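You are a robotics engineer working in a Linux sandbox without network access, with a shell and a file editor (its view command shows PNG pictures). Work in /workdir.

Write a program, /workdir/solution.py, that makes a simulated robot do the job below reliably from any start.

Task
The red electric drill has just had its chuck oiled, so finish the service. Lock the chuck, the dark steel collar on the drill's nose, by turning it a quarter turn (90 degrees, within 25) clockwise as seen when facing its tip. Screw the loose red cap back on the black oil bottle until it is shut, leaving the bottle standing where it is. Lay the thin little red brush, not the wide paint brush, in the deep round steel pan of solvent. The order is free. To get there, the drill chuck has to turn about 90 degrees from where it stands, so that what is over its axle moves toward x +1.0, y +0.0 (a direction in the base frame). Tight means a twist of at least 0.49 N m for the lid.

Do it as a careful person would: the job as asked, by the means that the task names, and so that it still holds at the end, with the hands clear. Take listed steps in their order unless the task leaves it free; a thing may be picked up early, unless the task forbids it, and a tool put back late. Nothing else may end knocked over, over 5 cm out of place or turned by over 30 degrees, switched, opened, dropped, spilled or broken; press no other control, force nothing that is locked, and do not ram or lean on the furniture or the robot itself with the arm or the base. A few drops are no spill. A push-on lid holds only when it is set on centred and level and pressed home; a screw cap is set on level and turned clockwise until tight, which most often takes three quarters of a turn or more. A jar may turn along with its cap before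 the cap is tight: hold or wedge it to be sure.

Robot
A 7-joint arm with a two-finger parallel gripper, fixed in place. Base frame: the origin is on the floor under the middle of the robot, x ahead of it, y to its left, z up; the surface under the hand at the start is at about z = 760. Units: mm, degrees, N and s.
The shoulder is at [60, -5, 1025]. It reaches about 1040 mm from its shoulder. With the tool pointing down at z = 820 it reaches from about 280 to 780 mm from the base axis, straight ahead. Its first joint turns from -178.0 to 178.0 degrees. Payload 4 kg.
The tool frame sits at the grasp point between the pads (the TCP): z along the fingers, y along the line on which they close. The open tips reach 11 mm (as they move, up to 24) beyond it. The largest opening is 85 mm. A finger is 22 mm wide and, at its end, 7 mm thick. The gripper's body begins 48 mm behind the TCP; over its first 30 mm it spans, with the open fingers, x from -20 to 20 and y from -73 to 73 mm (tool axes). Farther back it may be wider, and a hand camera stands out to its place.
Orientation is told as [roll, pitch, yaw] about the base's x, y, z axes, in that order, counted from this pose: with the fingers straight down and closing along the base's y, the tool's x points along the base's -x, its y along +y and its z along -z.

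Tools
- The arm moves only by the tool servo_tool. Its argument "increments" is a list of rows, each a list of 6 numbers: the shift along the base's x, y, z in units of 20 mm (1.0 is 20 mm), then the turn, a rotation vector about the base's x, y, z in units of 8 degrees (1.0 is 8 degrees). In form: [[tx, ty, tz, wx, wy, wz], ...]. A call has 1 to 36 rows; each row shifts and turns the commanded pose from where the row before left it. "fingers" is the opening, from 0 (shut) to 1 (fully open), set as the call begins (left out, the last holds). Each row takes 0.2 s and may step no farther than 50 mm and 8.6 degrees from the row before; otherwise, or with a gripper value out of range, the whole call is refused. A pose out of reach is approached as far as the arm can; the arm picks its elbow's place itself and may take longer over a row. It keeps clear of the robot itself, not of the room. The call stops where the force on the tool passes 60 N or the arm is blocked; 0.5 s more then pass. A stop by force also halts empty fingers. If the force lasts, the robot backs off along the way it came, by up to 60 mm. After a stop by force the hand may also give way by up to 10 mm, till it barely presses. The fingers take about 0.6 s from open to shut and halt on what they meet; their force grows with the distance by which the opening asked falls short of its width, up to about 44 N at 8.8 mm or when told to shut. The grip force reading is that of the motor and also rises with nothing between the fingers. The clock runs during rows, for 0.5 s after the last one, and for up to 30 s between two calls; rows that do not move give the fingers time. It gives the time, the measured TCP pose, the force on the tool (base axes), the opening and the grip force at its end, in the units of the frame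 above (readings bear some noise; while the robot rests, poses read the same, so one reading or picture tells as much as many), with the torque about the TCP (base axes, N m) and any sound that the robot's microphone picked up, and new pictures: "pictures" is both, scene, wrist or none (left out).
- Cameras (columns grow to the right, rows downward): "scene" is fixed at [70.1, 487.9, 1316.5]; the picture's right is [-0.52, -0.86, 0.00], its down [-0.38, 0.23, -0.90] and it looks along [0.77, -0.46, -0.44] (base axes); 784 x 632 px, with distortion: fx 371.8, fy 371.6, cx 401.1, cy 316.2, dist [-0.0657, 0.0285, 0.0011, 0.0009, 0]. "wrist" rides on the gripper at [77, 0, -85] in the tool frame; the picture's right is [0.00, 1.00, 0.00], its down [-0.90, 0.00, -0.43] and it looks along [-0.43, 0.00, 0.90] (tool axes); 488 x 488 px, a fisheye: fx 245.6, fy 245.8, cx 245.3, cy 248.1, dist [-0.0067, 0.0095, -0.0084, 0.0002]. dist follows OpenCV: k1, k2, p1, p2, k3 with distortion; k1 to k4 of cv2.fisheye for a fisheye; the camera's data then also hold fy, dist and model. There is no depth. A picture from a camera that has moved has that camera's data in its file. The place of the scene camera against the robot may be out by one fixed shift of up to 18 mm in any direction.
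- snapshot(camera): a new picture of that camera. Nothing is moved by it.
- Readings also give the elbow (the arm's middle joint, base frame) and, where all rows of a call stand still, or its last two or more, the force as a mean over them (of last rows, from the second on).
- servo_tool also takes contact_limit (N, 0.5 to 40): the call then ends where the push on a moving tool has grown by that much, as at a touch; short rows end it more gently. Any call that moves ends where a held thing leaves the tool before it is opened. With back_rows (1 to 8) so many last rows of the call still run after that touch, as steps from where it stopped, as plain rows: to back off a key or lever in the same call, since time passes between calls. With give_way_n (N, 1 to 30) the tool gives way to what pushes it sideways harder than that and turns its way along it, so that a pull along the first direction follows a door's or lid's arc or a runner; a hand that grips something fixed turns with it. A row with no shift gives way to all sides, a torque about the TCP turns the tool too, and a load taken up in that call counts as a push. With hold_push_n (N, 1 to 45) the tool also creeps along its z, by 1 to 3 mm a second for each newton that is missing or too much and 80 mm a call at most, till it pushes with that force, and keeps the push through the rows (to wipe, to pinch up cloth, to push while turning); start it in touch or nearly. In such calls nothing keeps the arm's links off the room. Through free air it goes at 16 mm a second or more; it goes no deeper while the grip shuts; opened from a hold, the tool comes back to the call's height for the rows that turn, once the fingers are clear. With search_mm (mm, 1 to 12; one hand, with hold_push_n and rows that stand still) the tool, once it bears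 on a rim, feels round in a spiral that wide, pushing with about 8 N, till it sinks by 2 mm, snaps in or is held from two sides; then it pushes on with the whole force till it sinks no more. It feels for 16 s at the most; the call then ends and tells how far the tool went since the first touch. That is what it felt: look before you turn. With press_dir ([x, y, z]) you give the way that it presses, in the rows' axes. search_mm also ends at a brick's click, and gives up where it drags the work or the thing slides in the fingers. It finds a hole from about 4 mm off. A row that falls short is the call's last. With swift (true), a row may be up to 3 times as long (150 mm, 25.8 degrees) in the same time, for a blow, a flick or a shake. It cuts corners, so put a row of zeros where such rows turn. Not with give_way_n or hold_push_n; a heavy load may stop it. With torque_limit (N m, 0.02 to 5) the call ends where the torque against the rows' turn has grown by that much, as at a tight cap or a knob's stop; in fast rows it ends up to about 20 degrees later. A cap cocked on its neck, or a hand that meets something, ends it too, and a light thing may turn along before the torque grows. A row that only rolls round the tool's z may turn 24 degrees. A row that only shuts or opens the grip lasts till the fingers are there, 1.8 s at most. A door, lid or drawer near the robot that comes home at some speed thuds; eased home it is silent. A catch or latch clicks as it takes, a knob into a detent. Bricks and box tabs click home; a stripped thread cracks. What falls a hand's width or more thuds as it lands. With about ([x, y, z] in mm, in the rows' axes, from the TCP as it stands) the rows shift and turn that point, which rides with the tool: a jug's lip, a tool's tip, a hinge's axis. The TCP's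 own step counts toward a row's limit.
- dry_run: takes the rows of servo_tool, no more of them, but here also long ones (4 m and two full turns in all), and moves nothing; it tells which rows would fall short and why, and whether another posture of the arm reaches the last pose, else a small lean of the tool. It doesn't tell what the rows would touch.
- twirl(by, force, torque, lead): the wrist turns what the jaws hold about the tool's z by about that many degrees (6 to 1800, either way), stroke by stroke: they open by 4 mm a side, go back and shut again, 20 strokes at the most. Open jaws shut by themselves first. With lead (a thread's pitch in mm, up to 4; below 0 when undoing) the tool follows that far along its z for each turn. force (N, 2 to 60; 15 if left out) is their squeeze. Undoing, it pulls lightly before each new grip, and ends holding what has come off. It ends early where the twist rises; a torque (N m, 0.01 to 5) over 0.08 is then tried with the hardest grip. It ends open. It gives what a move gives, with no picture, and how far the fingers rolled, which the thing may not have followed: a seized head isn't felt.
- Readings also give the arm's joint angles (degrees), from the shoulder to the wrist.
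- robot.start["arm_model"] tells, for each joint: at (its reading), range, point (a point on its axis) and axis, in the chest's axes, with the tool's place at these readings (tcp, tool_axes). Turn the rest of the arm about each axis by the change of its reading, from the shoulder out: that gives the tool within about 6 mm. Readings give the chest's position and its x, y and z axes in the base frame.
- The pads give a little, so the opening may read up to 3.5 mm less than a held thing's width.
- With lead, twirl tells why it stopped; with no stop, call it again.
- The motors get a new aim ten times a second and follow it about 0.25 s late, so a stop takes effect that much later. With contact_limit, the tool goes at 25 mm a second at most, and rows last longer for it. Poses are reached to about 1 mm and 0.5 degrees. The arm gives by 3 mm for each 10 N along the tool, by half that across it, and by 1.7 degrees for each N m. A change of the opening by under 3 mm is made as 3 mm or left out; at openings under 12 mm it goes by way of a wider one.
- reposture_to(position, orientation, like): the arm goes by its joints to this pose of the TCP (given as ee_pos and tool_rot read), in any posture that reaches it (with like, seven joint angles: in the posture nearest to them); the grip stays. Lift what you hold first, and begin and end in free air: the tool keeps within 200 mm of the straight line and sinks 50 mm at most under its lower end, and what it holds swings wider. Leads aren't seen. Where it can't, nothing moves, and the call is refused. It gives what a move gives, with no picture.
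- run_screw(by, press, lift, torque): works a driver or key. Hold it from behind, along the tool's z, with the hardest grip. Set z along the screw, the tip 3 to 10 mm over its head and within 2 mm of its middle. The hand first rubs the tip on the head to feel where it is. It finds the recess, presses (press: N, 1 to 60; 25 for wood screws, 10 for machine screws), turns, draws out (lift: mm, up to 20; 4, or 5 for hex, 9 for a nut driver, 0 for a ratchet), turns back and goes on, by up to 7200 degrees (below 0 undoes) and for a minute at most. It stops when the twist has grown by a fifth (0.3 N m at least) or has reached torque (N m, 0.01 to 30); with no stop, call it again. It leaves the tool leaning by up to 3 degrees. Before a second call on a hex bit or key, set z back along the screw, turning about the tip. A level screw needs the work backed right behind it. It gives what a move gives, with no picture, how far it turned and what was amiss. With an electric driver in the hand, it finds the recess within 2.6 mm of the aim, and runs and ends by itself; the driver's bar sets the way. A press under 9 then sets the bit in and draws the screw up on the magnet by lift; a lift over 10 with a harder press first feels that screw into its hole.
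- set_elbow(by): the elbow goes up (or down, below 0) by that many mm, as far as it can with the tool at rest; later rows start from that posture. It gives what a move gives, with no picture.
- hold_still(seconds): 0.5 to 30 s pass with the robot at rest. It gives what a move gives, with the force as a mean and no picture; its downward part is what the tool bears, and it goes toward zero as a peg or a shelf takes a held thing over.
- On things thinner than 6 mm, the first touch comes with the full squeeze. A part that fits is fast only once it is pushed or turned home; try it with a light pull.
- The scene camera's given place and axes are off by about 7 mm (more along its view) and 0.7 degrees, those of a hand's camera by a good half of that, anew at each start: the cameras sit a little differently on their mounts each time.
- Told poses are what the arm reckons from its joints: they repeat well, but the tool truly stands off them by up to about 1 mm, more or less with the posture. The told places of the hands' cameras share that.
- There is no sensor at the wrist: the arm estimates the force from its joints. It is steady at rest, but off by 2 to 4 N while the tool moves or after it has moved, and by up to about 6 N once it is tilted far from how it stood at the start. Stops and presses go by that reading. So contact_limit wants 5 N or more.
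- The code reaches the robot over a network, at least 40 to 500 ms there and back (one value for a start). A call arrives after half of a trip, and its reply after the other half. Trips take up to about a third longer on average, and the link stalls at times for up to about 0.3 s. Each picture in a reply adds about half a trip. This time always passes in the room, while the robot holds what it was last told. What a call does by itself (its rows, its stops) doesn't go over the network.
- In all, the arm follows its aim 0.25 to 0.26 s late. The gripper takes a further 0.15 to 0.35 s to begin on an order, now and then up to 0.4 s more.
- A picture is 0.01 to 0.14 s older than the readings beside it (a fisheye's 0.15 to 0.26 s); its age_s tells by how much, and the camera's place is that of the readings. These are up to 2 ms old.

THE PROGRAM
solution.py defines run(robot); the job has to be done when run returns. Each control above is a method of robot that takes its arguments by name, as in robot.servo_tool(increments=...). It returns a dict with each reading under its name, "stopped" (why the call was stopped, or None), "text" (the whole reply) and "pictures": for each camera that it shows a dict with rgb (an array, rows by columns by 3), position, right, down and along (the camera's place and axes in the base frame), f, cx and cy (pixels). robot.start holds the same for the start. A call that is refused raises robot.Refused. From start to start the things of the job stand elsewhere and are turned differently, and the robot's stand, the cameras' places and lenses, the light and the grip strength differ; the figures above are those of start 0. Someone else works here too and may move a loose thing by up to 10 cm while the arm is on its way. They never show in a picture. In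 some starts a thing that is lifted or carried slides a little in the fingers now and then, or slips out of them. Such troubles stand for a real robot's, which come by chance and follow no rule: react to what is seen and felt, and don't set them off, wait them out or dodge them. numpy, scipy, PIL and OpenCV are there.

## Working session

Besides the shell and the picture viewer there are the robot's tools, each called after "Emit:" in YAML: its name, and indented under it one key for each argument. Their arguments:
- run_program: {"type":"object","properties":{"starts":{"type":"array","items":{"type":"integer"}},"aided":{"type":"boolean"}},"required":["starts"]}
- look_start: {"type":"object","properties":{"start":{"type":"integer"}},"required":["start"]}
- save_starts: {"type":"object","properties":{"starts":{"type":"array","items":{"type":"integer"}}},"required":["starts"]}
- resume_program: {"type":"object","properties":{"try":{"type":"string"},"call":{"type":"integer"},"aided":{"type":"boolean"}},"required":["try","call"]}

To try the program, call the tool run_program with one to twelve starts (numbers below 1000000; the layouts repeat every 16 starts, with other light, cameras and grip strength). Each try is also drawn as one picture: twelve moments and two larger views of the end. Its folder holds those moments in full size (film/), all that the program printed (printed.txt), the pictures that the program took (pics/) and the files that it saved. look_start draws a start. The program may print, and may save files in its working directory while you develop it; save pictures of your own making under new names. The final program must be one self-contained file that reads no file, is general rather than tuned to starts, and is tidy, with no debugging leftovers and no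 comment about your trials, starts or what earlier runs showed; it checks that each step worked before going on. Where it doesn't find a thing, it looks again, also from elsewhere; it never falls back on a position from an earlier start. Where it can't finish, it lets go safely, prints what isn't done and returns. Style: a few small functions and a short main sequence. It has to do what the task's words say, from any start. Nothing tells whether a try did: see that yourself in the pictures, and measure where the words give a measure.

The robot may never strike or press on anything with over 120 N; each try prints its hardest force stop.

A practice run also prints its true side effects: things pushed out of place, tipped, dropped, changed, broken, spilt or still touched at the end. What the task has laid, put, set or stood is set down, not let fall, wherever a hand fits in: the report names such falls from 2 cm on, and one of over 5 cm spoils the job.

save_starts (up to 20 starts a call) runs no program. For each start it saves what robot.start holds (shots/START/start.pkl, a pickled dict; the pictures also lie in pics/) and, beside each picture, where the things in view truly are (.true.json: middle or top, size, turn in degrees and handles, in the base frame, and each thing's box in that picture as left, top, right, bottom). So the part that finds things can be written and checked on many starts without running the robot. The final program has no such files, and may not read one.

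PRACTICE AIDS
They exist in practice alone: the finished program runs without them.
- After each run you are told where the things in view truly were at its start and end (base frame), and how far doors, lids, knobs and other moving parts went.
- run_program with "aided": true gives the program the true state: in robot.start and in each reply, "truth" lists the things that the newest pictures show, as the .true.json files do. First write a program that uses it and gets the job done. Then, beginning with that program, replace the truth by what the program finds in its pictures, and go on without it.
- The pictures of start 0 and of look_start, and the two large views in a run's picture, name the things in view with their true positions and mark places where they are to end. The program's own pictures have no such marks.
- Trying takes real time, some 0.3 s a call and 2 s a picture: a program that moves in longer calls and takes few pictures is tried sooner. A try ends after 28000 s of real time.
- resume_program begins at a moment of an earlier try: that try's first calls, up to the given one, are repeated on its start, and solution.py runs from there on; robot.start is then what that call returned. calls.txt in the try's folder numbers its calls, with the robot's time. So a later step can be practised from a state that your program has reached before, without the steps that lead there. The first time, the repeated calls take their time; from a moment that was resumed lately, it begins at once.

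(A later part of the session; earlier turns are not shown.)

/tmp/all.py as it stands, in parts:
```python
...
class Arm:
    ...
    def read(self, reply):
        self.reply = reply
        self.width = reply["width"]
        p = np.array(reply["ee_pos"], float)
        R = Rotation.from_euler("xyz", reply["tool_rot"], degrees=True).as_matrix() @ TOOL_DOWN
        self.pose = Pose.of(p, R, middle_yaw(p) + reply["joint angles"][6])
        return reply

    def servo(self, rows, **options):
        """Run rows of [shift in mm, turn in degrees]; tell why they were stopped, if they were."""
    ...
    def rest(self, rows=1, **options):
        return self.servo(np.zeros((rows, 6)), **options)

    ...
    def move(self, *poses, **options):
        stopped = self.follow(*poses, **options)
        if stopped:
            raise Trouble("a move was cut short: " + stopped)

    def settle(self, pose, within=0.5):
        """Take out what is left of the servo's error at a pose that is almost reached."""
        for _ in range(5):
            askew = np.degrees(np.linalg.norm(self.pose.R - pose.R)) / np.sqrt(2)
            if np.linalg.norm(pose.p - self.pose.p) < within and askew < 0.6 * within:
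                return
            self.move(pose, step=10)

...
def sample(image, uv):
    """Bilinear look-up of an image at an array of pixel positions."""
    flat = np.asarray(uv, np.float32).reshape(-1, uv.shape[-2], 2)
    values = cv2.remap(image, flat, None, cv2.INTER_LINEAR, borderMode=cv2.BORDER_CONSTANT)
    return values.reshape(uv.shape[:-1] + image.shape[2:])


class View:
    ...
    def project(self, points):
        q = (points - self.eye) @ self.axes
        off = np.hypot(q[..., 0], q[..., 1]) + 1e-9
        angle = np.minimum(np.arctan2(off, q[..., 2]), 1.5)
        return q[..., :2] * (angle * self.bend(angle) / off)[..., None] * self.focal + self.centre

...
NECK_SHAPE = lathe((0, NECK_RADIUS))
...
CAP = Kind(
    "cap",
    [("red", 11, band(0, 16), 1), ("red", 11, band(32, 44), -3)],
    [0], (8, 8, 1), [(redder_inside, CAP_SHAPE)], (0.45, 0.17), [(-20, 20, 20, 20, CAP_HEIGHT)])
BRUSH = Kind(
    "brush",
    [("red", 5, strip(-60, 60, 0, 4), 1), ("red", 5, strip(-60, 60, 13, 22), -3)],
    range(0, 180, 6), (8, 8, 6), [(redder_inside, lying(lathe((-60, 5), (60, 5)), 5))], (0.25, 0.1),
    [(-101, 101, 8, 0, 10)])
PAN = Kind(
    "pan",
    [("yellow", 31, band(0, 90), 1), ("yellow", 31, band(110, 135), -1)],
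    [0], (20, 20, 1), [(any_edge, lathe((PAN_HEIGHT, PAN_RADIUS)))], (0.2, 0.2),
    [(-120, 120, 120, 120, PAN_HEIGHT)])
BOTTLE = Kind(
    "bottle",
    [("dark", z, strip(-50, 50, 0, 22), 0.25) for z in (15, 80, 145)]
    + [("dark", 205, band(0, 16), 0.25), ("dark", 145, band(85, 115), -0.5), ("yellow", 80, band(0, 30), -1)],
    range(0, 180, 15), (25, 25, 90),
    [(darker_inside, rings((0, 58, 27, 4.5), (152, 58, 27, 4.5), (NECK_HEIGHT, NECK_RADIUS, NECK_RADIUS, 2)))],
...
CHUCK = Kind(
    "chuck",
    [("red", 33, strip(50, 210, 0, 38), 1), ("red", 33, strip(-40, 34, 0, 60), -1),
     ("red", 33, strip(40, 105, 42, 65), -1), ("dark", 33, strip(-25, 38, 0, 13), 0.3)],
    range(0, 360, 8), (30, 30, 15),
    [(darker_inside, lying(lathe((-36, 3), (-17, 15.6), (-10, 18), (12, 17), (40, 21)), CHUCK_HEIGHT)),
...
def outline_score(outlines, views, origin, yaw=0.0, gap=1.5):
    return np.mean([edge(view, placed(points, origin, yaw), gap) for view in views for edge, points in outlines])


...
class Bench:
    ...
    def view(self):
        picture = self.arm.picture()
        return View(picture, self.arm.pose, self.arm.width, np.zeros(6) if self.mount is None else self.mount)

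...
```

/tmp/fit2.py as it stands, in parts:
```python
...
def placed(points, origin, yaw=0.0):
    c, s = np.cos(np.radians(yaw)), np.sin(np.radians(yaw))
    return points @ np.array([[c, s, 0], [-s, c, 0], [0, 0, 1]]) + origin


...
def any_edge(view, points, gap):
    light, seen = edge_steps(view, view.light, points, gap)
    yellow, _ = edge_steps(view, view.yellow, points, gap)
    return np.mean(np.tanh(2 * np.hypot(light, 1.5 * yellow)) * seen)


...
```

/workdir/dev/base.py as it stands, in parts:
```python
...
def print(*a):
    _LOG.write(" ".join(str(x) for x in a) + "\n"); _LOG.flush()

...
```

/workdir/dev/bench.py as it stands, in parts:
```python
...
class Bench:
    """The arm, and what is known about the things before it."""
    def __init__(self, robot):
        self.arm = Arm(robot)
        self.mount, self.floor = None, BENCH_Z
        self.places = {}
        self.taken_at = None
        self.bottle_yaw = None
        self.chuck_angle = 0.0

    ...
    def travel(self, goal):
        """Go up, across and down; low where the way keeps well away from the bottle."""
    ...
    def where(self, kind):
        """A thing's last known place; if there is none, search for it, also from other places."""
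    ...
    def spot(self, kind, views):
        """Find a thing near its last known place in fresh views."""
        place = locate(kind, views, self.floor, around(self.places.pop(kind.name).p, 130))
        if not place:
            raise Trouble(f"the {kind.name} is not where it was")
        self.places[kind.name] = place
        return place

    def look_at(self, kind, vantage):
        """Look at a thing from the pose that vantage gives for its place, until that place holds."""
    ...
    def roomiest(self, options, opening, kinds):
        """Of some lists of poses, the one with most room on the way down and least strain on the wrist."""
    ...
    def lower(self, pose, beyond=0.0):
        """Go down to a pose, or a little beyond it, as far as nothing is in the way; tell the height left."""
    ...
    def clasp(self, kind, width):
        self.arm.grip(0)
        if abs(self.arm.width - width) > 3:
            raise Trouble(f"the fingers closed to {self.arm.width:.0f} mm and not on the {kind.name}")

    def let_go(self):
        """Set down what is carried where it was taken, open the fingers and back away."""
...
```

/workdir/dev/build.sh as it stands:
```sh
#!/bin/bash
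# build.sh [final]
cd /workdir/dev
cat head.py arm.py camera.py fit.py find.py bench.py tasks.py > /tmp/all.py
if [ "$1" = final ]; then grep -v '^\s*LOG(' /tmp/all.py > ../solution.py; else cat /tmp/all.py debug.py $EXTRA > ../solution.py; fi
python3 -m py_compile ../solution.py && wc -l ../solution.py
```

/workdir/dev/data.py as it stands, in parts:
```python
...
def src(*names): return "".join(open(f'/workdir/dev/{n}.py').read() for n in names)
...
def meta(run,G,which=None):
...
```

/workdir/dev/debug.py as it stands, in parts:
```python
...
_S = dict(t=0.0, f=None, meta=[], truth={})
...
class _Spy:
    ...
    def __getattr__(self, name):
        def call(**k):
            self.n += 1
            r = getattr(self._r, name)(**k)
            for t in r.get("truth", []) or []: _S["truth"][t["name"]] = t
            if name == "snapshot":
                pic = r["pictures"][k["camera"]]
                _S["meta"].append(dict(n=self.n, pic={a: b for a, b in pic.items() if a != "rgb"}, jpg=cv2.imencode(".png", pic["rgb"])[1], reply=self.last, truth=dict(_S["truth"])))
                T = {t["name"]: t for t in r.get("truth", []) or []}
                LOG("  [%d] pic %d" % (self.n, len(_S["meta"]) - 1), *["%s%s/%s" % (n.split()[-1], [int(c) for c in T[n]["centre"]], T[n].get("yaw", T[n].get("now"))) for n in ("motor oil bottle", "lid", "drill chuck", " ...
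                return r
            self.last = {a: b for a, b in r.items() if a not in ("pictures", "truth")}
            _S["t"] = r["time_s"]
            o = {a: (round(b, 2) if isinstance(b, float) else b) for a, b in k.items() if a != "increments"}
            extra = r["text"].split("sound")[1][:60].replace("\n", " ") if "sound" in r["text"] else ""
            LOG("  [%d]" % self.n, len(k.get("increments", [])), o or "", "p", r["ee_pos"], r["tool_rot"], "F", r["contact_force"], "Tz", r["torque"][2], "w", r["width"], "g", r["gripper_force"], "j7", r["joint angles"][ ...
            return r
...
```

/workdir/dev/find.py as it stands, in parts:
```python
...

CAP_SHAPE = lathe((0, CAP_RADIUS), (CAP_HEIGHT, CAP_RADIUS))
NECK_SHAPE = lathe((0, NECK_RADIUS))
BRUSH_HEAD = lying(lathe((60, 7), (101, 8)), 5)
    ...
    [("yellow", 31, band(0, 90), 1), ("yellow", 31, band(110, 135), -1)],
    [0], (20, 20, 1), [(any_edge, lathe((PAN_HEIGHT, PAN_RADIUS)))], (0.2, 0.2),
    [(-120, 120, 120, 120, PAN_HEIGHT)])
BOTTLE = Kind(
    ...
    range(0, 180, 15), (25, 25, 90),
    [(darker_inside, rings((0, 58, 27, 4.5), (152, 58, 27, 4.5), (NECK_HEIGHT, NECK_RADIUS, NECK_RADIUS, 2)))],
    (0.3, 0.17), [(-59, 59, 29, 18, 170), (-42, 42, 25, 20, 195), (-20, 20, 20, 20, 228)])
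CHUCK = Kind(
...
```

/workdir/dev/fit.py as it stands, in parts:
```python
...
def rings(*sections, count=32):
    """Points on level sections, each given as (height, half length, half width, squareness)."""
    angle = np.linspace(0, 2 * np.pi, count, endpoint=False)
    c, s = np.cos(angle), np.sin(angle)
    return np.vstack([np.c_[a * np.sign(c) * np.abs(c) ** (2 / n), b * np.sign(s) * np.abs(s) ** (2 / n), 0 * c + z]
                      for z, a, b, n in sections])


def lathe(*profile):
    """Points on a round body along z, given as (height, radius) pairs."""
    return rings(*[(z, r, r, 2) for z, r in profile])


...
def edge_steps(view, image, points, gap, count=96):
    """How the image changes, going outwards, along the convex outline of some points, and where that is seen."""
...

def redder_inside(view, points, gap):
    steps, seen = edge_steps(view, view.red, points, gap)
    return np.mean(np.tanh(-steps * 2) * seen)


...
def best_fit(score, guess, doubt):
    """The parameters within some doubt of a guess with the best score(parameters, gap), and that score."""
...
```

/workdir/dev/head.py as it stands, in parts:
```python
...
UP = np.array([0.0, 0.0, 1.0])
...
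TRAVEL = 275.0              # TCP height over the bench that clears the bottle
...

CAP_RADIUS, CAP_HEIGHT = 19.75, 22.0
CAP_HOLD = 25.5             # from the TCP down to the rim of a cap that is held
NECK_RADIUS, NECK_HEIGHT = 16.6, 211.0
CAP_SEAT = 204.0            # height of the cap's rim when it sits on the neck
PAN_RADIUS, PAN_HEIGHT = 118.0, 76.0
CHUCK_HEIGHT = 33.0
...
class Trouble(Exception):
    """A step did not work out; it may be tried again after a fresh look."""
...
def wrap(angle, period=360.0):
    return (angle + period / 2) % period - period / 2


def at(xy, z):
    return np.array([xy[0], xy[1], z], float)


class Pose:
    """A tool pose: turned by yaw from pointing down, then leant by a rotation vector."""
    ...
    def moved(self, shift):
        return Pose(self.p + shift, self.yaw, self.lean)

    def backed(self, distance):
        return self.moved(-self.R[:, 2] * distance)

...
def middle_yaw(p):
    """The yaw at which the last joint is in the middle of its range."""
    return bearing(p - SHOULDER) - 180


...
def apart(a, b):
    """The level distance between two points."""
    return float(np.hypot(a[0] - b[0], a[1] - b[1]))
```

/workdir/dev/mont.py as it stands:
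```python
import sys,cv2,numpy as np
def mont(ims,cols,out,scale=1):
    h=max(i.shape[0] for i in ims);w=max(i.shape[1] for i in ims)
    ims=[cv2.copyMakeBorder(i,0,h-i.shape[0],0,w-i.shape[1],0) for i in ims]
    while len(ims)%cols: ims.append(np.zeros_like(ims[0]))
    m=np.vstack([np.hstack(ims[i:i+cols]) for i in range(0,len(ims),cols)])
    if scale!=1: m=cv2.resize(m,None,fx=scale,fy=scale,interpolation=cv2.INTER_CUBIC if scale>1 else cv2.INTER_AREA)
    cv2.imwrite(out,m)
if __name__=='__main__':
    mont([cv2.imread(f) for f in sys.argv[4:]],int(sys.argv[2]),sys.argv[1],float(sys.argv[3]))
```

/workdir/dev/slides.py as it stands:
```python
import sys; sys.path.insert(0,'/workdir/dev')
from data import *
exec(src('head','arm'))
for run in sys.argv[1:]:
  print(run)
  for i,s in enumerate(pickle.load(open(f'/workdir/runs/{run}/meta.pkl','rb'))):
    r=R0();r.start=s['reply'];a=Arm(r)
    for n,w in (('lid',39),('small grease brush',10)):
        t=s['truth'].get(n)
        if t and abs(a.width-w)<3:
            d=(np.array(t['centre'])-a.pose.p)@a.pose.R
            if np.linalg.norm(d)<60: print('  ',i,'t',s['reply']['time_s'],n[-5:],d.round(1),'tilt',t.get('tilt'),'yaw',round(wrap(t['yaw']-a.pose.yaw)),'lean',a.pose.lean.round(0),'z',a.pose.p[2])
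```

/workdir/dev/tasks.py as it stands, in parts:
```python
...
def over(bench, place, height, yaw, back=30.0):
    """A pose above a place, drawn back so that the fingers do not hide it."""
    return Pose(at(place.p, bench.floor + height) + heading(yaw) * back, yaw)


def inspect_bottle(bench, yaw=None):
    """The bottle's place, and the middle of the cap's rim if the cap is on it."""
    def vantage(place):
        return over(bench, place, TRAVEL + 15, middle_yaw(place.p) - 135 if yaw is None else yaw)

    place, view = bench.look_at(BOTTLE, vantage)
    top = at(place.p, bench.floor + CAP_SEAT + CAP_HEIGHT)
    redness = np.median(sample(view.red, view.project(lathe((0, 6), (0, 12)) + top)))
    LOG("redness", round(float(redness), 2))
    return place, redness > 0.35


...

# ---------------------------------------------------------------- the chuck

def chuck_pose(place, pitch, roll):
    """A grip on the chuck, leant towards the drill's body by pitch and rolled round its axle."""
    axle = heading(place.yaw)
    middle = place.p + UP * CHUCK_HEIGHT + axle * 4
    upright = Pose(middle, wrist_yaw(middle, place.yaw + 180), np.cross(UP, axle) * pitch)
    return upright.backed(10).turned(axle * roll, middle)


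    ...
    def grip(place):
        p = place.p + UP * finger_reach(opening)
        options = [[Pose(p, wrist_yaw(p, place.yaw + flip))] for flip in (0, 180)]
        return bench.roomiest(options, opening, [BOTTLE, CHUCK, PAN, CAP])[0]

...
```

```bash
cd /workdir/runs && cat ../dev/e5.py | head -80; ls 007_start17; cat 007_start17/printed.txt | cut -c1-220 | head -80
```

```text
def tilt(th): return Rot.from_euler("y", th, degrees=True).as_matrix() @ down(-90)
def ch(tag, r):
    T = {t["name"]: t for t in r.get("truth", [])}
    c = T.get("drill chuck")
    print("#", tag, r["ee_pos"], r["tool_rot"], "F", r["contact_force"], "T", r["torque"], "w", r["width"], c and (c["centre"], c["now"]), r["stopped"])
def run(robot):
    a = Arm(robot)
    a.take(robot.reposture_to(position=[480, 280, 1100], orientation=[0, 0, -90], like=[30, 20, 0, 70, 0, 90, 60]), "rep")
    r = a.still(1, pictures="wrist")
    T = {t["name"]: t for t in r["truth"]}
    c = np.array(T["drill chuck"]["centre"]) + [0, 2, 0]
    def at(th, back): return c - tilt(th)[:, 2] * back
    a.go([480, c[1], 1000], tilt(-35), fingers=0.62)
    for k in range(2):
        a.go(at(-35, 70), tilt(-35))
        a.go(at(-35, 10), tilt(-35), step=12)
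        ch("at", a.go(at(-35, 10), tilt(-35), pictures="wrist"))
        ch("shut", a.still(1, fingers=0, pictures="wrist"))
        for j in range(3):
            r = a.take(robot.servo_tool(increments=[[0, 0, 0, 0, 5 / 8, 0]] * 3, about=list(c - a.p), pictures="wrist")); ch("turn", r)
        ch("open", a.still(1, fingers=0.62, pictures="wrist"))
        a.go(at(10, 45), tilt(10))
    a.go([480, c[1], 1000], tilt(-20))
    b = T["small grease brush"]; p = T["parts wash pan"]["centre"]; x, y, _ = b["centre"]
    yaw = -((-b["yaw"]) % 180)
    a.go([x, y, 900], down(yaw), fingers=0.4)
    a.go([x, y, 800], down(yaw))
    ch("touch", a.go([x, y, 770], down(yaw), step=3, contact_limit=6))
    z = a.p[2]
    a.go([x, y, z + 3], down(yaw))
    ch("shut", a.still(1, fingers=0, pictures="wrist"))
    r = a.go([x, y, 900], down(yaw), pictures="wrist"); show(r, "brush"); ch("lift", r)
    a.go([x, y, 1050], down(yaw))
    a.go([p[0], p[1], 1050], down(-90))
    a.go([p[0], p[1], 900], down(-90), pictures="wrist")
    a.go([p[0], p[1], 810], down(-90))
    r = a.go([p[0], p[1], 770], down(-90), step=3, contact_limit=6, pictures="both"); ch("in", r); show(r, "brush", "pan")
    a.go(a.p + [0, 0, 1], down(-90))
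    a.still(1, fingers=0.35)
    r = a.go([p[0], p[1], 900], down(-90), pictures="wrist"); show(r, "brush", "pan")
    a.save()
calls.txt
film
film.png
log.txt
pics
printed.txt
solution.py
```

```bash
cd /workdir/runs && for r in 003_start1 004_start1 005_start1 006_start1 007_start1; do echo == $r; grep -c . $r/printed.txt; done; cat ../dev/e4.py; grep -l twirl ../dev/*.py; cat 007_start17/log.txt | cut -c1-200 | head -10
```

```text
== 003_start1
55
== 004_start1
42
== 005_start1
63
== 006_start1
0
== 007_start1
0
import os
def run(robot):
    a = Arm(robot)
    rng = np.random.default_rng(int.from_bytes(os.urandom(4), "big"))
    N = int(rng.choice([18, 25, 32])); sp = int(rng.choice([4, 12, 23]))
    a.take(robot.reposture_to(position=[480, 280, 1100], orientation=[0, 0, -90], like=[30, 20, 0, 70, 0, 90, 60]), "rep")
    r = a.still(1, pictures="wrist")
    T = {t["name"]: t for t in r["truth"]}
    c, b = T["lid"]["centre"], T["motor oil bottle"]["centre"]
    print("# N", N, "sp", sp, "bottle yaw", T["motor oil bottle"]["yaw"])
    a.go([c[0], c[1], 1000], down(-10), fingers=0.8)
    a.go([c[0], c[1], 820], down(-10))
    a.go([c[0], c[1], 785], down(-10), step=10)
    a.go([c[0], c[1], 785], down(-10))
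    a.still(1, fingers=0)
    a.go([c[0], c[1], 1030], down(-10))
    y0 = np.degrees(np.arctan2(b[1], b[0] - 60)) - 12
    a.go([b[0], b[1], 1030], down(y0))
    a.go([b[0], b[1], 1012], down(y0), step=10)
    a.go([b[0], b[1], 1012], down(y0), step=10)
    line("set", a.still(8, hold_push_n=10, pictures="wrist"))
    line("run", robot.servo_tool(increments=[[0, 0, 0, 0, 0, -1.5]] * 18, hold_push_n=10, pictures="wrist"))
    for i in range(3):
        n = round(36 / sp)
        line("t", robot.servo_tool(increments=[[0] * 6] * 3 + [[0, 0, 0, 0, 0, -sp / 8]] * n, hold_push_n=N, pictures="wrist"))
start t 0.0 p [338.2, -165.0, 1181.7] r [0.0, -0.1, 0.1] F [0.0, 0.0, 0.0] T [0.0, 0.0, 0.0] w 85.1 0.0 q7 -148.6 stop None
rep t 11.2 p [479.9, 279.9, 1100.2] r [0.0, -0.2, -90.1] F [0.7, -1.7, 1.3] T [0.22, -0.06, 0.05] w 85.1 0.0 q7 55.1 stop None
still t 12.3 p [480.1, 279.8, 1099.9] r [0.0, -0.2, -90.1] F [0.7, -1.6, 1.4] T [0.2, -0.05, 0.05] w 85.1 0.0 q7 55.1 stop None
# N 18 sp 4 bottle yaw -27.0
go t 15.7 p [419.4, 380.7, 999.5] r [0.0, 0.0, -9.7] F [1.4, -0.7, 1.4] T [0.1, 0.18, 0.19] w 68.0 0.1 q7 114.9 stop None
go t 17.4 p [420.2, 380.0, 820.9] r [0.0, 0.1, -9.9] F [0.5, -0.2, 1.1] T [0.09, -0.04, 0.2] w 68.4 0.2 q7 111.3 stop None
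go t 19.1 p [420.3, 379.3, 784.6] r [0.0, 0.1, -10.4] F [0.6, -0.4, 1.6] T [0.03, 0.0, 0.1] w 68.0 0.0 q7 109.8 stop None
go t 20.3 p [419.6, 380.2, 784.3] r [0.0, 0.1, -9.9] F [1.1, -0.4, 1.4] T [0.04, 0.06, 0.09] w 68.0 0.1 q7 110.1 stop None
still t 22.5 p [419.8, 380.0, 784.4] r [0.0, 0.1, -9.9] F [1.1, -0.4, 1.3] T [0.06, 0.07, 0.08] w 38.8 41.6 q7 110.1 stop None
go t 25.4 p [420.6, 380.3, 1029.1] r [0.0, 0.1, -9.9] F [0.9, -0.5, 1.4] T [0.02, 0.05, 0.07] w 38.8 41.5 q7 115.5 stop None
```

```bash
cd /workdir/runs && for r in 007_start1 007_start17 007_start33; do echo == $r; grep '^#' $r/log.txt | cut -c1-200 | head -40; done
```

```text
== 007_start1
# N 18 sp 12 bottle yaw -27.0
# set t23 z988.0 yaw8.0 F[-2.2, -0.8, 9.7] Tz0.16 w38.8 g39 B[615, 203] -27 rel317
# run t30 z985.8 yaw152.4 F[1.0, -0.1, 8.5] Tz0.12 w38.8 g39 B[616, 203] -30 rel104
# t t32 z985.3 yaw116.7 F[0.4, 0.0, 17.4] Tz0.43 w38.8 g40 B[616, 203] -30 rel68
# t t35 z985.2 yaw80.8 F[1.4, -0.9, 19.7] Tz0.23 w38.8 g40 B[617, 201] -61 rel64
# t t38 z985.0 yaw44.9 F[0.4, -0.7, 17.1] Tz0.34 w38.8 g39 B[616, 202] -95 rel62
== 007_start17
# N 18 sp 4 bottle yaw -27.0
# set t34 z992.1 yaw7.9 F[-1.0, -1.4, 8.9] Tz0.21 w38.8 g42 B[615, 203] -28 rel316
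# run t41 z989.6 yaw152.3 F[-0.4, 0.1, 9.4] Tz0.11 w38.8 g41 B[615, 202] -28 rel101
# t t44 z989.0 yaw116.9 F[-1.1, -0.9, 18.0] Tz0.46 w38.8 g41 B[616, 203] -30 rel68
# t t48 z989.0 yaw80.8 F[-0.1, -1.9, 17.5] Tz0.35 w38.8 g41 B[616, 201] -61 rel63
# t t51 z988.9 yaw44.7 F[0.7, -1.0, 15.6] Tz0.37 w38.8 g41 B[616, 202] -95 rel61
== 007_start33
# N 32 sp 23 bottle yaw -27.0
# set t31 z1007.6 yaw7.7 F[-2.8, 0.2, 9.8] Tz-0.04 w38.8 g33 B[615, 203] -27 rel315
# run t37 z990.3 yaw151.8 F[0.1, 0.5, 9.5] Tz-0.07 w38.8 g33 B[616, 204] -31 rel104
# t t40 z989.6 yaw105.8 F[-7.6, -0.6, 32.6] Tz-0.06 w38.8 g33 B[616, 204] -31 rel58
# t t42 z988.3 yaw60.0 F[-0.1, 0.1, 28.9] Tz0.00 w38.8 g33 B[619, 205] -40 rel22
# t t45 z985.0 yaw14.3 F[-1.3, 0.3, 30.9] Tz0.38 w39.2 g33 B[620, 205] -79 rel20
```

```bash
cd /workdir/dev && python3 slides.py 011_start14 011_start1; grep '^ *[0-9.]* #' ../runs/012_start4/log.txt | head -12; ls /tmp/*.py | head -30; grep -h "stopped in" ../runs/00[3-5]_start1/printed.txt | cut -c1-400 | head -5
```

```text
011_start14
   14 t 95.0 lid [-1.  -0.4 14.3] tilt 0 yaw -102 lean [-0. -0.  0.] z 785.3
   15 t 100.0 lid [-0.8 -0.7  7.6] tilt 1 yaw -102 lean [ 0.  0. -0.] z 1034.6
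   28 t 188.6 lid [ 0.5 -0.5 14.5] tilt 0 yaw -102 lean [ 0. -0.  0.] z 785.5
   29 t 193.6 lid [-0.  -0.2 14.7] tilt 0 yaw -101 lean [-0. -0.  0.] z 1034.7
   42 t 282.8 lid [-0.2  0.2 13.9] tilt 0 yaw -102 lean [ 0.  0. -0.] z 784.9
   43 t 287.9 lid [-0.3 -0.6 11.4] tilt 0 yaw -102 lean [ 0. -0.  0.] z 1034.4
   56 t 375.7 lid [-0.3 -0.1 14.7] tilt 0 yaw -101 lean [-0. -0.  0.] z 785.7
   57 t 380.9 lid [-0.9 -0.5  8.5] tilt 0 yaw -102 lean [ 0. -0.  0.] z 1034.5
   69 t 505.2 brush [-1.2 -0.6 20.5] tilt 6 yaw 0 lean [-0. -0.  0.] z 909.5
   78 t 565.4 brush [ 1.4  0.  21.1] tilt 0 yaw -180 lean [ 0.  0. -0.] z 911.1
011_start1
   12 t 98.8 lid [ 0.8  0.2 15.4] tilt 0 yaw -107 lean [ 0. -0.  0.] z 786.4
   13 t 105.1 lid [ 0.5 -0.6 15.6] tilt 1 yaw -106 lean [-0.  0.  0.] z 1033.6
   65 t 703.9 brush [ 1.9 -1.1 20.1] tilt 1 yaw -180 lean [ 0. -0.  0.] z 910.1
 102.0 # seat yaw -15.6 z 993.8 Fz 10 Tz -0.01 (-73.0, 334.0)
 108.8 # run yaw -239.1 z 991.6 Fz 9 Tz -0.04 (-80.0, 118.0)
 110.6 # push yaw -239.1 z 990.9 Fz 25 Tz -0.02 (-80.0, 118.0)
 111.6 # step yaw -239.9 z 990.9 Fz 25 Tz 0.08 (-80.0, 117.0)
 112.6 # step yaw -240.9 z 990.8 Fz 23 Tz -0.03 (-80.0, 116.0)
 113.6 # step yaw -241.9 z 990.8 Fz 27 Tz -0.04 (-80.0, 116.0)
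 114.8 # step yaw -243.2 z 990.7 Fz 28 Tz -0.09 (-80.0, 114.0)
 115.7 # step yaw -244.0 z 990.7 Fz 26 Tz -0.02 (-80.0, 114.0)
 116.7 # step yaw -245.0 z 990.7 Fz 26 Tz -0.09 (-80.0, 113.0)
 117.8 # step yaw -246.0 z 990.7 Fz 26 Tz -0.11 (-80.0, 112.0)
 118.7 # step yaw -247.1 z 990.7 Fz 25 Tz -0.03 (-80.0, 111.0)
 119.7 # step yaw -247.9 z 990.7 Fz 25 Tz -0.04 (-80.0, 110.0)
/tmp/all.py
/tmp/fit2.py
/tmp/t.py
/tmp/v.py
/tmp/w.py
touch t 18.6 p [614.0, 203.8, 1006.7] r [-0.1, -0.3, 0.0] F [0.8, 0.5, 1.2] T [-0.07, 0.03, 0.04] w 38.8 39.8 q [21.5, 40.9, 3.1, 53.9, -1.9, 85.0, 161.0] stop stopped in row 7: the force on the tool changed by as much as was asked; the commanded pose now lies on the row's line, as far along as the tool got
      > stopped in row 7: the force on the tool changed by as much as was asked; the commanded pose now lies on the row's line, as far along as the tool got
turn 0.2 t 56.5 p [614.9, 202.1, 986.9] r [-0.6, -0.1, 115.5] F [-0.1, 0.2, -0.3] T [-0.18, 0.11, 0.05] w 39.5 39.9 q7 -65.4 stop stopped in row 4: the torque grew by the amount asked; the c
      > stopped in row 4: the torque grew by the amount asked; the commanded pose is now the measured one
turn 0.3 t 73.8 p [615.6, 202.5, 989.2] r [-0.8, -0.4, 101.6] F [-1.4, -1.3, 3.2] T [0.04, 0.14, 0.0] w 39.5 39.5 q7 -78.6 stop stopped in row 10: the torque grew by the amount asked; the 
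```

```bash
cd /workdir/dev && python3 - <<'E'
import re
s=open('fit.py').read()
s=s.replace('''def redder_inside(''','''def light_edge(view, points, gap):
    steps, seen = edge_steps(view, view.light, points, gap)
    return np.mean(np.tanh(np.abs(steps) * 1.5) * seen)


def redder_inside(''')
open('fit.py','w').write(s)
s=open('find.py').read()
s=s.replace('''    [(darker_inside, rings((0, 58, 27, 4.5), (152, 58, 27, 4.5), (NECK_HEIGHT, NECK_RADIUS, NECK_RADIUS, 2)))],
    (0.3, 0.17), [(-59''','''    [(light_edge, BOTTLE_SHAPE)], (0.3, 0.17),
    [(-59''')
s=s.replace('''CAP_SHAPE = lathe((0, CAP_RADIUS), (CAP_HEIGHT, CAP_RADIUS))
''','''CAP_SHAPE = lathe((0, CAP_RADIUS), (CAP_HEIGHT - 2, CAP_RADIUS), (CAP_HEIGHT, CAP_RADIUS - 2))
BOTTLE_SHAPE = rings((0, 58, 27, 4.5), (152, 58, 27, 4.5), (NECK_HEIGHT, NECK_RADIUS, NECK_RADIUS, 2))
''')
s=s.replace("(0.2, 0.2),\n    [(-120","(0.1, 0.24),\n    [(-120")
open('find.py','w').write(s)
s=open('head.py').read()
s=s.replace("CAP_RADIUS, CAP_HEIGHT = 19.75, 22.0","CAP_RADIUS, CAP_HEIGHT = 19.6, 22.0").replace("CAP_SEAT = 204.0  ","CAP_SEAT = 208.0  ")
open('head.py','w').write(s)
E
cat > /tmp/t.py <<'E'
import sys; sys.path.insert(0,'/workdir/dev')
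from data import *
exec(src('head','arm','camera','fit','find'))
def LOG(*a): pass
def cap_in_hand(view):
    r, g, b = cv2.split(view.colour)
    red = r - np.maximum(g, b)
    red /= np.percentile(red, 99.5)
    def score(q, gap):
        steps, _ = edge_steps(view, red, view.tool.p + (CAP_SHAPE * [1, 1, -1] + q) @ view.tool.R.T, gap)
        return np.mean(np.tanh(-2 * steps))
    return best_fit(score, (0, 0, CAP_HOLD), (10, 2, 12))
for run,idx in (('011_start14',[14,15,28,29,42,43,56,57]),('011_start1',[12,13])):
    V=meta(run,globals(),idx)
    for i,v in V.items():
        t=time.time();q,s=cap_in_hand(v)
        print(run,i,q.round(1),round(s,2),((np.array(v.truth['lid']['centre'])-v.tool.p)@v.tool.R).round(1),round(time.time()-t,2))
E
python3 /tmp/t.py
```

```text
011_start14 14 [-1.   1.2 25.5] 0.51 [-1.  -0.4 14.3] 0.14
011_start14 15 [-1.   1.2 18.7] 0.49 [-0.8 -0.7  7.6] 0.1
011_start14 28 [ 0.1  1.4 25.4] 0.52 [ 0.5 -0.5 14.5] 0.11
011_start14 29 [-0.2  1.2 25.8] 0.55 [-0.  -0.2 14.7] 0.1
011_start14 42 [-0.9  1.1 25.1] 0.52 [-0.2  0.2 13.9] 0.08
011_start14 43 [-0.9  1.  23.1] 0.52 [-0.3 -0.6 11.4] 0.09
011_start14 56 [-1.1  1.2 25.8] 0.52 [-0.3 -0.1 14.7] 0.14
011_start14 57 [-0.9  1.1 20. ] 0.5 [-0.9 -0.5  8.5] 0.11
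011_start1 12 [ 0.   0.9 26.5] 0.55 [ 0.8  0.2 15.4] 0.06
011_start1 13 [ 0.2  0.8 26.8] 0.55 [ 0.5 -0.6 15.6] 0.13
```

```bash
cd /workdir/dev && python3 - <<'E'
s=open('tasks.py').read()
a=s.index('def inspect_bottle'); b=s.index('# ---------------------------------------------------------------- the chuck')
new='''def find_bottle(bench):
    """Look at the bottle from four sides; tell the middle of its top and whether the cap is on it."""
    for _ in range(3):
        expected, views = bench.where(BOTTLE), []
        middle = middle_yaw(expected.p)
        for roll in sorted((-135, -45, 45, 135), reverse=bench.arm.pose.yaw > middle):
            bench.travel(over(bench, expected, TRAVEL, middle + roll))
            views.append(bench.view())
        place = bench.spot(BOTTLE, views)
        crown = lathe((0, 6), (0, 12)) + place.p + UP * (CAP_SEAT + CAP_HEIGHT)
        capped = np.median([sample(view.red, view.project(crown)) for view in views]) > 0.35
        outline, height = ((redder_inside, CAP_SHAPE), CAP_SEAT) if capped else ((any_edge, NECK_SHAPE), NECK_HEIGHT)
        top, score = best_fit(lambda q, gap: outline_score([outline], views, q, gap=gap),
                              place.p + UP * height, (3, 3, 5))
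        LOG("top", capped, top.round(1), round(score, 2))
        if apart(place.p, expected.p) < 15 and apart(top, place.p) < 4 and score > 0.25:
            return top, capped
    raise Trouble("the bottle's top is not seen clearly")


def take_cap(bench):
    """Grip the cap twice, a quarter turn apart, which centres it under the wrist."""
    arm, opening = bench.arm, 62

    def grips(place):
        p = place.p + UP * CAP_HOLD
        options = [[Pose(p, middle_yaw(p) + roll), Pose(p, middle_yaw(p) + roll + 90)] for roll in range(-150, 61, 15)]
        return bench.roomiest(options, opening, [BOTTLE, CHUCK, PAN, BRUSH])

    arm.grip(opening)
    place, _ = bench.look_at(CAP, lambda place: grips(place)[0].backed(75))
    first, second = grips(place)
    bench.travel(first.backed(30))
    if bench.lower(first) > 3:
        raise Trouble("something is in the way of the cap")
    arm.settle(first)
    bench.clasp(CAP, 2 * CAP_RADIUS)
    arm.grip(opening)
    arm.move(second)
    arm.settle(second, within=0.3)
    bench.clasp(CAP, 2 * CAP_RADIUS)
    bench.taken_at = second


def cap_in_hand(view):
    """Where the picture shows the middle of the held cap's rim, in the tool frame."""
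    r, g, b = cv2.split(view.colour)
    red = r - np.maximum(g, b)
    red /= np.percentile(red, 99.5)

    def score(q, gap):
        steps, _ = edge_steps(view, red, view.tool.p + (CAP_SHAPE * [1, 1, -1] + q) @ view.tool.R.T, gap)
        return np.mean(np.tanh(-2 * steps))

    rim, quality = best_fit(score, (0, 0, CAP_HOLD), (12, 2, 14))
    LOG("in hand", rim.round(1), round(quality, 2))
    if quality < 0.3:
        raise Trouble("the cap does not sit well in the fingers")
    return rim * [1, 0, 1]


def put_cap_on(bench, neck):
    """Fetch the cap and set it on the neck, allowing for its sliding in the fingers and feeling round if need be."""
    arm = bench.arm
    take_cap(bench)
    bias = cap_in_hand(bench.view()) - [0, 0, arm.pose.p[2] - bench.floor]
    yaw = middle_yaw(neck) + 135
    bench.travel(over(bench, bench.where(BOTTLE), TRAVEL, yaw))
    view = bench.view()
    seen, score = best_fit(lambda q, gap: any_edge(view, NECK_SHAPE + at(q, neck[2]), gap), neck[:2], (6, 6))
    LOG("neck again", seen.round(1), round(score, 2))
    if score < 0.25 or apart(seen, neck) > 3:
        neck, _ = find_bottle(bench)
    seat = Pose(at(neck, bench.floor + CAP_SEAT), yaw)
    bench.travel(seat.backed(CAP_HOLD + 36))
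    rim = cap_in_hand(bench.view()) - bias
    for x, y in PECKS:
        seated = seat.moved(seat.R @ ([x, y, 0] - rim))
        arm.move(seated.backed(22))
        arm.settle(seated.backed(22), within=0.3)
        bench.lower(seated, beyond=4)
        rim = cap_in_hand(bench.view()) - bias
        LOG("seat", x, y, rim.round(1), round(arm.pose.p[2] - rim[2] - seat.p[2], 1))
        if arm.pose.p[2] - rim[2] < seat.p[2] + 6:
            bench.taken_at = None
            bench.let_go()
            return
        arm.move(arm.pose.backed(8))
    raise Trouble("the cap does not go onto the neck")


def grip_cap(bench, top, roll):
    pose = Pose(top + UP * (CAP_HOLD - 1), middle_yaw(top) + roll)
    bench.arm.grip(58)
    bench.travel(pose.backed(45))
    if bench.lower(pose) > 4:
        raise Trouble("something is in the way of the cap")
    bench.arm.settle(pose, within=0.4)
    bench.clasp(CAP, 2 * CAP_RADIUS)


def bottle_turn(bench):
    """How far the bottle, held by its cap, stands turned from how it stood at first."""
    view = bench.view()
    feet = [at(view.tool.p, bench.floor) + [x, y, 0] for x in (-3, 0, 3) for y in (-3, 0, 3)]
    score, angle = max((light_edge(view, placed(BOTTLE_SHAPE, foot, bench.bottle_yaw + angle), 3), angle)
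                       for foot in feet for angle in range(-90, 90, 2))
    LOG("bottle turn", angle, round(score, 2))
    return angle


def screw_down(bench):
    """Turn the cap in brisk strokes, pressing the bottle to the bench, and undo any turn of the bottle.

    The bottle's friction holds it until the cap is tight, so strokes that drag it along show that it is.
    """
    arm = bench.arm
    lowest = arm.pose.p[2] - 9
    turned = bottle_turn(bench)
    for _ in range(12):
        if bench.drags and abs(turned) > 5:
            arm.move(arm.pose.turned(UP * -turned, arm.pose.p))
            turned = bottle_turn(bench)
        if bench.drags >= DRAGS or arm.pose.yaw < middle_yaw(arm.pose.p) - 112 or arm.pose.p[2] < lowest:
            return
        arm.rest(4, hold_push_n=SCREW_PUSH)
        stopped = arm.servo([[0, 0, 0, 0, 0, -12]] * 4, hold_push_n=SCREW_PUSH, torque_limit=SCREW_TORQUE)
        if stopped and "torque" not in stopped:
            raise Trouble("screwing was cut short: " + stopped)
        arm.rest(6, hold_push_n=2)
        before, turned = turned, bottle_turn(bench)
        if stopped or turned < before - 15:
            bench.drags += 1


def shut_bottle(bench):
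    for _ in range(8):
        top, capped = find_bottle(bench)
        yaw = bench.where(BOTTLE).yaw
        if not capped or bench.bottle_yaw is None:
            bench.bottle_yaw, bench.drags = yaw, 0
        if not capped:
            put_cap_on(bench, top)
        elif bench.drags < DRAGS or abs(wrap(yaw - bench.bottle_yaw, 180)) > 10:
            grip_cap(bench, top, 40 if bench.drags else 150)
            screw_down(bench)
            bench.let_go()
        else:
            return
    raise Trouble("the cap does not get tight")


'''
open('tasks.py','w').write(s[:a]+new+s[b:])
s=open('bench.py').read()
s=s.replace("        self.bottle_yaw = None\n","        self.bottle_yaw, self.drags = None, 0\n")
open('bench.py','w').write(s)
s=open('head.py').read()
s=s.replace("PAN_RADIUS, PAN","""PECKS = [(0, 0), (1.8, 0), (-1.8, 0), (0, 1.6), (0, -1.6), (0, 0), (3.5, 0), (-3.5, 0)]   # tool x and y
SCREW_PUSH, SCREW_TORQUE = 26.0, 0.8
DRAGS = 3                   # strokes at the full twist after which the cap counts as tight
PAN_RADIUS, PAN""")
open('head.py','w').write(s)
s=open('tasks.py').read()
s=s.replace("middle = place.p + UP * CHUCK_HEIGHT + axle * 4","middle = place.p + UP * CHUCK_HEIGHT + axle * 3")
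open('tasks.py','w').write(s)
E
cat > x2.py <<'E'

def run(robot):
    _S["f"] = open("log.txt", "w"); robot = _Spy(robot)
    bench = Bench(robot); arm = bench.arm
    arm.read(robot.reposture_to(position=[520, 120, 1100], orientation=[0, 0, -15], like=[15, 25, 0, 65, 0, 90, 150]))
    def st(tag):
        T = _S["truth"]
        b, l = T.get("motor oil bottle"), T.get("lid")
        LOG("#", tag, "yaw %.1f z %.1f Fz %.0f Tz %.2f" % (arm.pose.yaw, arm.pose.p[2], arm.reply["contact_force"][2], arm.reply["torque"][2]), b and l and (b["centre"], b["yaw"], (l["yaw"] - b["yaw"]) % 360))
    try:
        shut_bottle(bench); st("shut")
        for push in (26, 34, 42):
            for speed in (4, 10):
                top, capped = find_bottle(bench); grip_cap(bench, top, 0)
                for lim in (0.4, 0.5, 0.6, 0.7):
                    arm.rest(5, hold_push_n=push); st("push")
                    s = arm.servo([[0, 0, 0, 0, 0, -speed]] * (40 // speed), hold_push_n=push, torque_limit=lim); st("end")
                    arm.rest(6, hold_push_n=2); t = bottle_turn(bench); st("push %s speed %s lim %s %s" % (push, speed, lim, (s or "")[:18]))
                    arm.move(arm.pose.turned(UP * -t, arm.pose.p))
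                    if arm.pose.p[2] < top[2] + 17:
                        bench.let_go(); top, capped = find_bottle(bench); grip_cap(bench, top, 0)
                bench.let_go()
    except Exception:
        LOG(traceback.format_exc())
    pickle.dump(_S["meta"], open("meta.pkl", "wb"))
E
sed -i 's/"%s%s\/%s" % (n.split()/"%s%s\/%s" % (n.split()/' debug.py; EXTRA=x2.py ./build.sh
```

```text
1005 ../solution.py
```

Emit:
run_program:
  starts: [4,8]
  aided: true

```text
start 4: the program ran to its end; ended at 1183 s after 682 calls; force stops 0; side effects: none; picture: runs/013_start4/film.png
truly, at the start (base frame, mm): drill chuck middle [700.0, 331.0, 793.0], turned to -0.0 degrees (shut 0.0, open 360.0); motor oil bottle middle [638.0, 149.0, 871.0], turned -73.0 degrees; small grease brush middle [429.0, 183.0, 765.0], turned -133.0 degrees; parts wash pan middle [661.0, -99.0, 798.0], turned 159.0 degrees; lid middle [470.0, 330.0, 771.0], turned -90.0 degrees
truly, at the end (base frame, mm): drill chuck middle [700.0, 331.0, 793.0], turned to -0.0 degrees (shut 0.0, open 360.0); motor oil bottle middle [680.0, 175.0, 871.0], turned -72.0 degrees; small grease brush middle [429.0, 183.0, 765.0], turned -133.0 degrees; parts wash pan middle [661.0, -99.0, 798.0], turned 159.0 degrees; lid middle [680.0, 175.0, 976.0], turned -15.0 degrees; electric drill middle [652.0, 453.0, 793.0], turned -90.0 degrees; drill trigger middle [654.0, 484.0, 777.0], slid to -0.0 (shut 0.0, open 6.0); lever roller middle [967.0, -40.0, 811.0], turned to 0.1 degrees (shut 0.0, open 360.0); black wire offcut middle [644.0, 517.0, 785.0]; roller lever middle [981.0, -33.0, 814.0], turned to 0.1 degrees (shut 0.0, open 18.0); dark grey wire offcut middle [611.0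, 524.0, 781.0]
truly, parts that move: drill chuck turns from 0 (shut) to 360 (open) degrees: -0 at the start, -0 to -0 on the way, -0 at the end; drill trigger slides from 0 (shut) to 6 (open) mm: -0 at the start, -0 to -0 on the way, -0 at the end; roller lever turns from 0 (shut) to 18 (open) degrees: 0.1 at the start, 0.1 to 0.1 on the way, 0.1 at the end; selector wheel turns from -36 (shut) to 36 (open) degrees: 0 at the start, 0 to 0 on the way, 0 at the end; lever roller turns from 0 (shut) to 360 (open) degrees: 0.1 at the start, 0.1 to 0.1 on the way, 0.1 at the end

start 8: the program ran to its end; ended at 1085 s after 661 calls; force stops 0; side effects: motor oil was pushed out of place; picture: runs/013_start8/film.png
truly, at the start (base frame, mm): drill chuck middle [650.0, 381.0, 793.0], turned to -0.0 degrees (shut 0.0, open 360.0); motor oil bottle middle [640.0, 196.0, 871.0], turned 160.0 degrees; small grease brush middle [387.0, 119.0, 765.0], turned 31.0 degrees; parts wash pan middle [662.0, -55.0, 798.0], turned 84.0 degrees
truly, at the end (base frame, mm): drill chuck middle [650.0, 381.0, 793.0], turned to -0.0 degrees (shut 0.0, open 360.0); motor oil bottle middle [680.0, 239.0, 871.0], turned 163.0 degrees; small grease brush middle [387.0, 119.0, 765.0], turned 31.0 degrees; parts wash pan middle [662.0, -55.0, 798.0], turned 84.0 degrees; lid middle [680.0, 239.0, 976.0], turned -29.0 degrees; electric drill middle [602.0, 503.0, 793.0], turned -90.0 degrees; lever roller middle [917.0, 10.0, 811.0], turned to 0.1 degrees (shut 0.0, open 360.0); drill trigger middle [604.0, 534.0, 777.0], slid to -0.0 (shut 0.0, open 6.0); roller lever middle [931.0, 17.0, 814.0], turned to 0.1 degrees (shut 0.0, open 18.0); black wire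 offcut middle [594.0, 568.0, 785.0]; selector wheel middle [928.0, -30.0, 807.0], turned to 0.0 degrees (shut -36.0, open 36.0); dark grey wire offcut middle [560.0, 575.0, 781.0]
truly, parts that move: drill chuck turns from 0 (shut) to 360 (open) degrees: -0 at the start, -0 to -0 on the way, -0 at the end; drill trigger slides from 0 (shut) to 6 (open) mm: -0 at the start, -0 to -0 on the way, -0 at the end; roller lever turns from 0 (shut) to 18 (open) degrees: 0.1 at the start, 0.1 to 0.1 on the way, 0.1 at the end; selector wheel turns from -36 (shut) to 36 (open) degrees: 0 at the start, 0 to 0 on the way, 0 at the end; lever roller turns from 0 (shut) to 360 (open) degrees: 0.1 at the start, 0.1 to 0.1 on the way, 0.1 at the end
```

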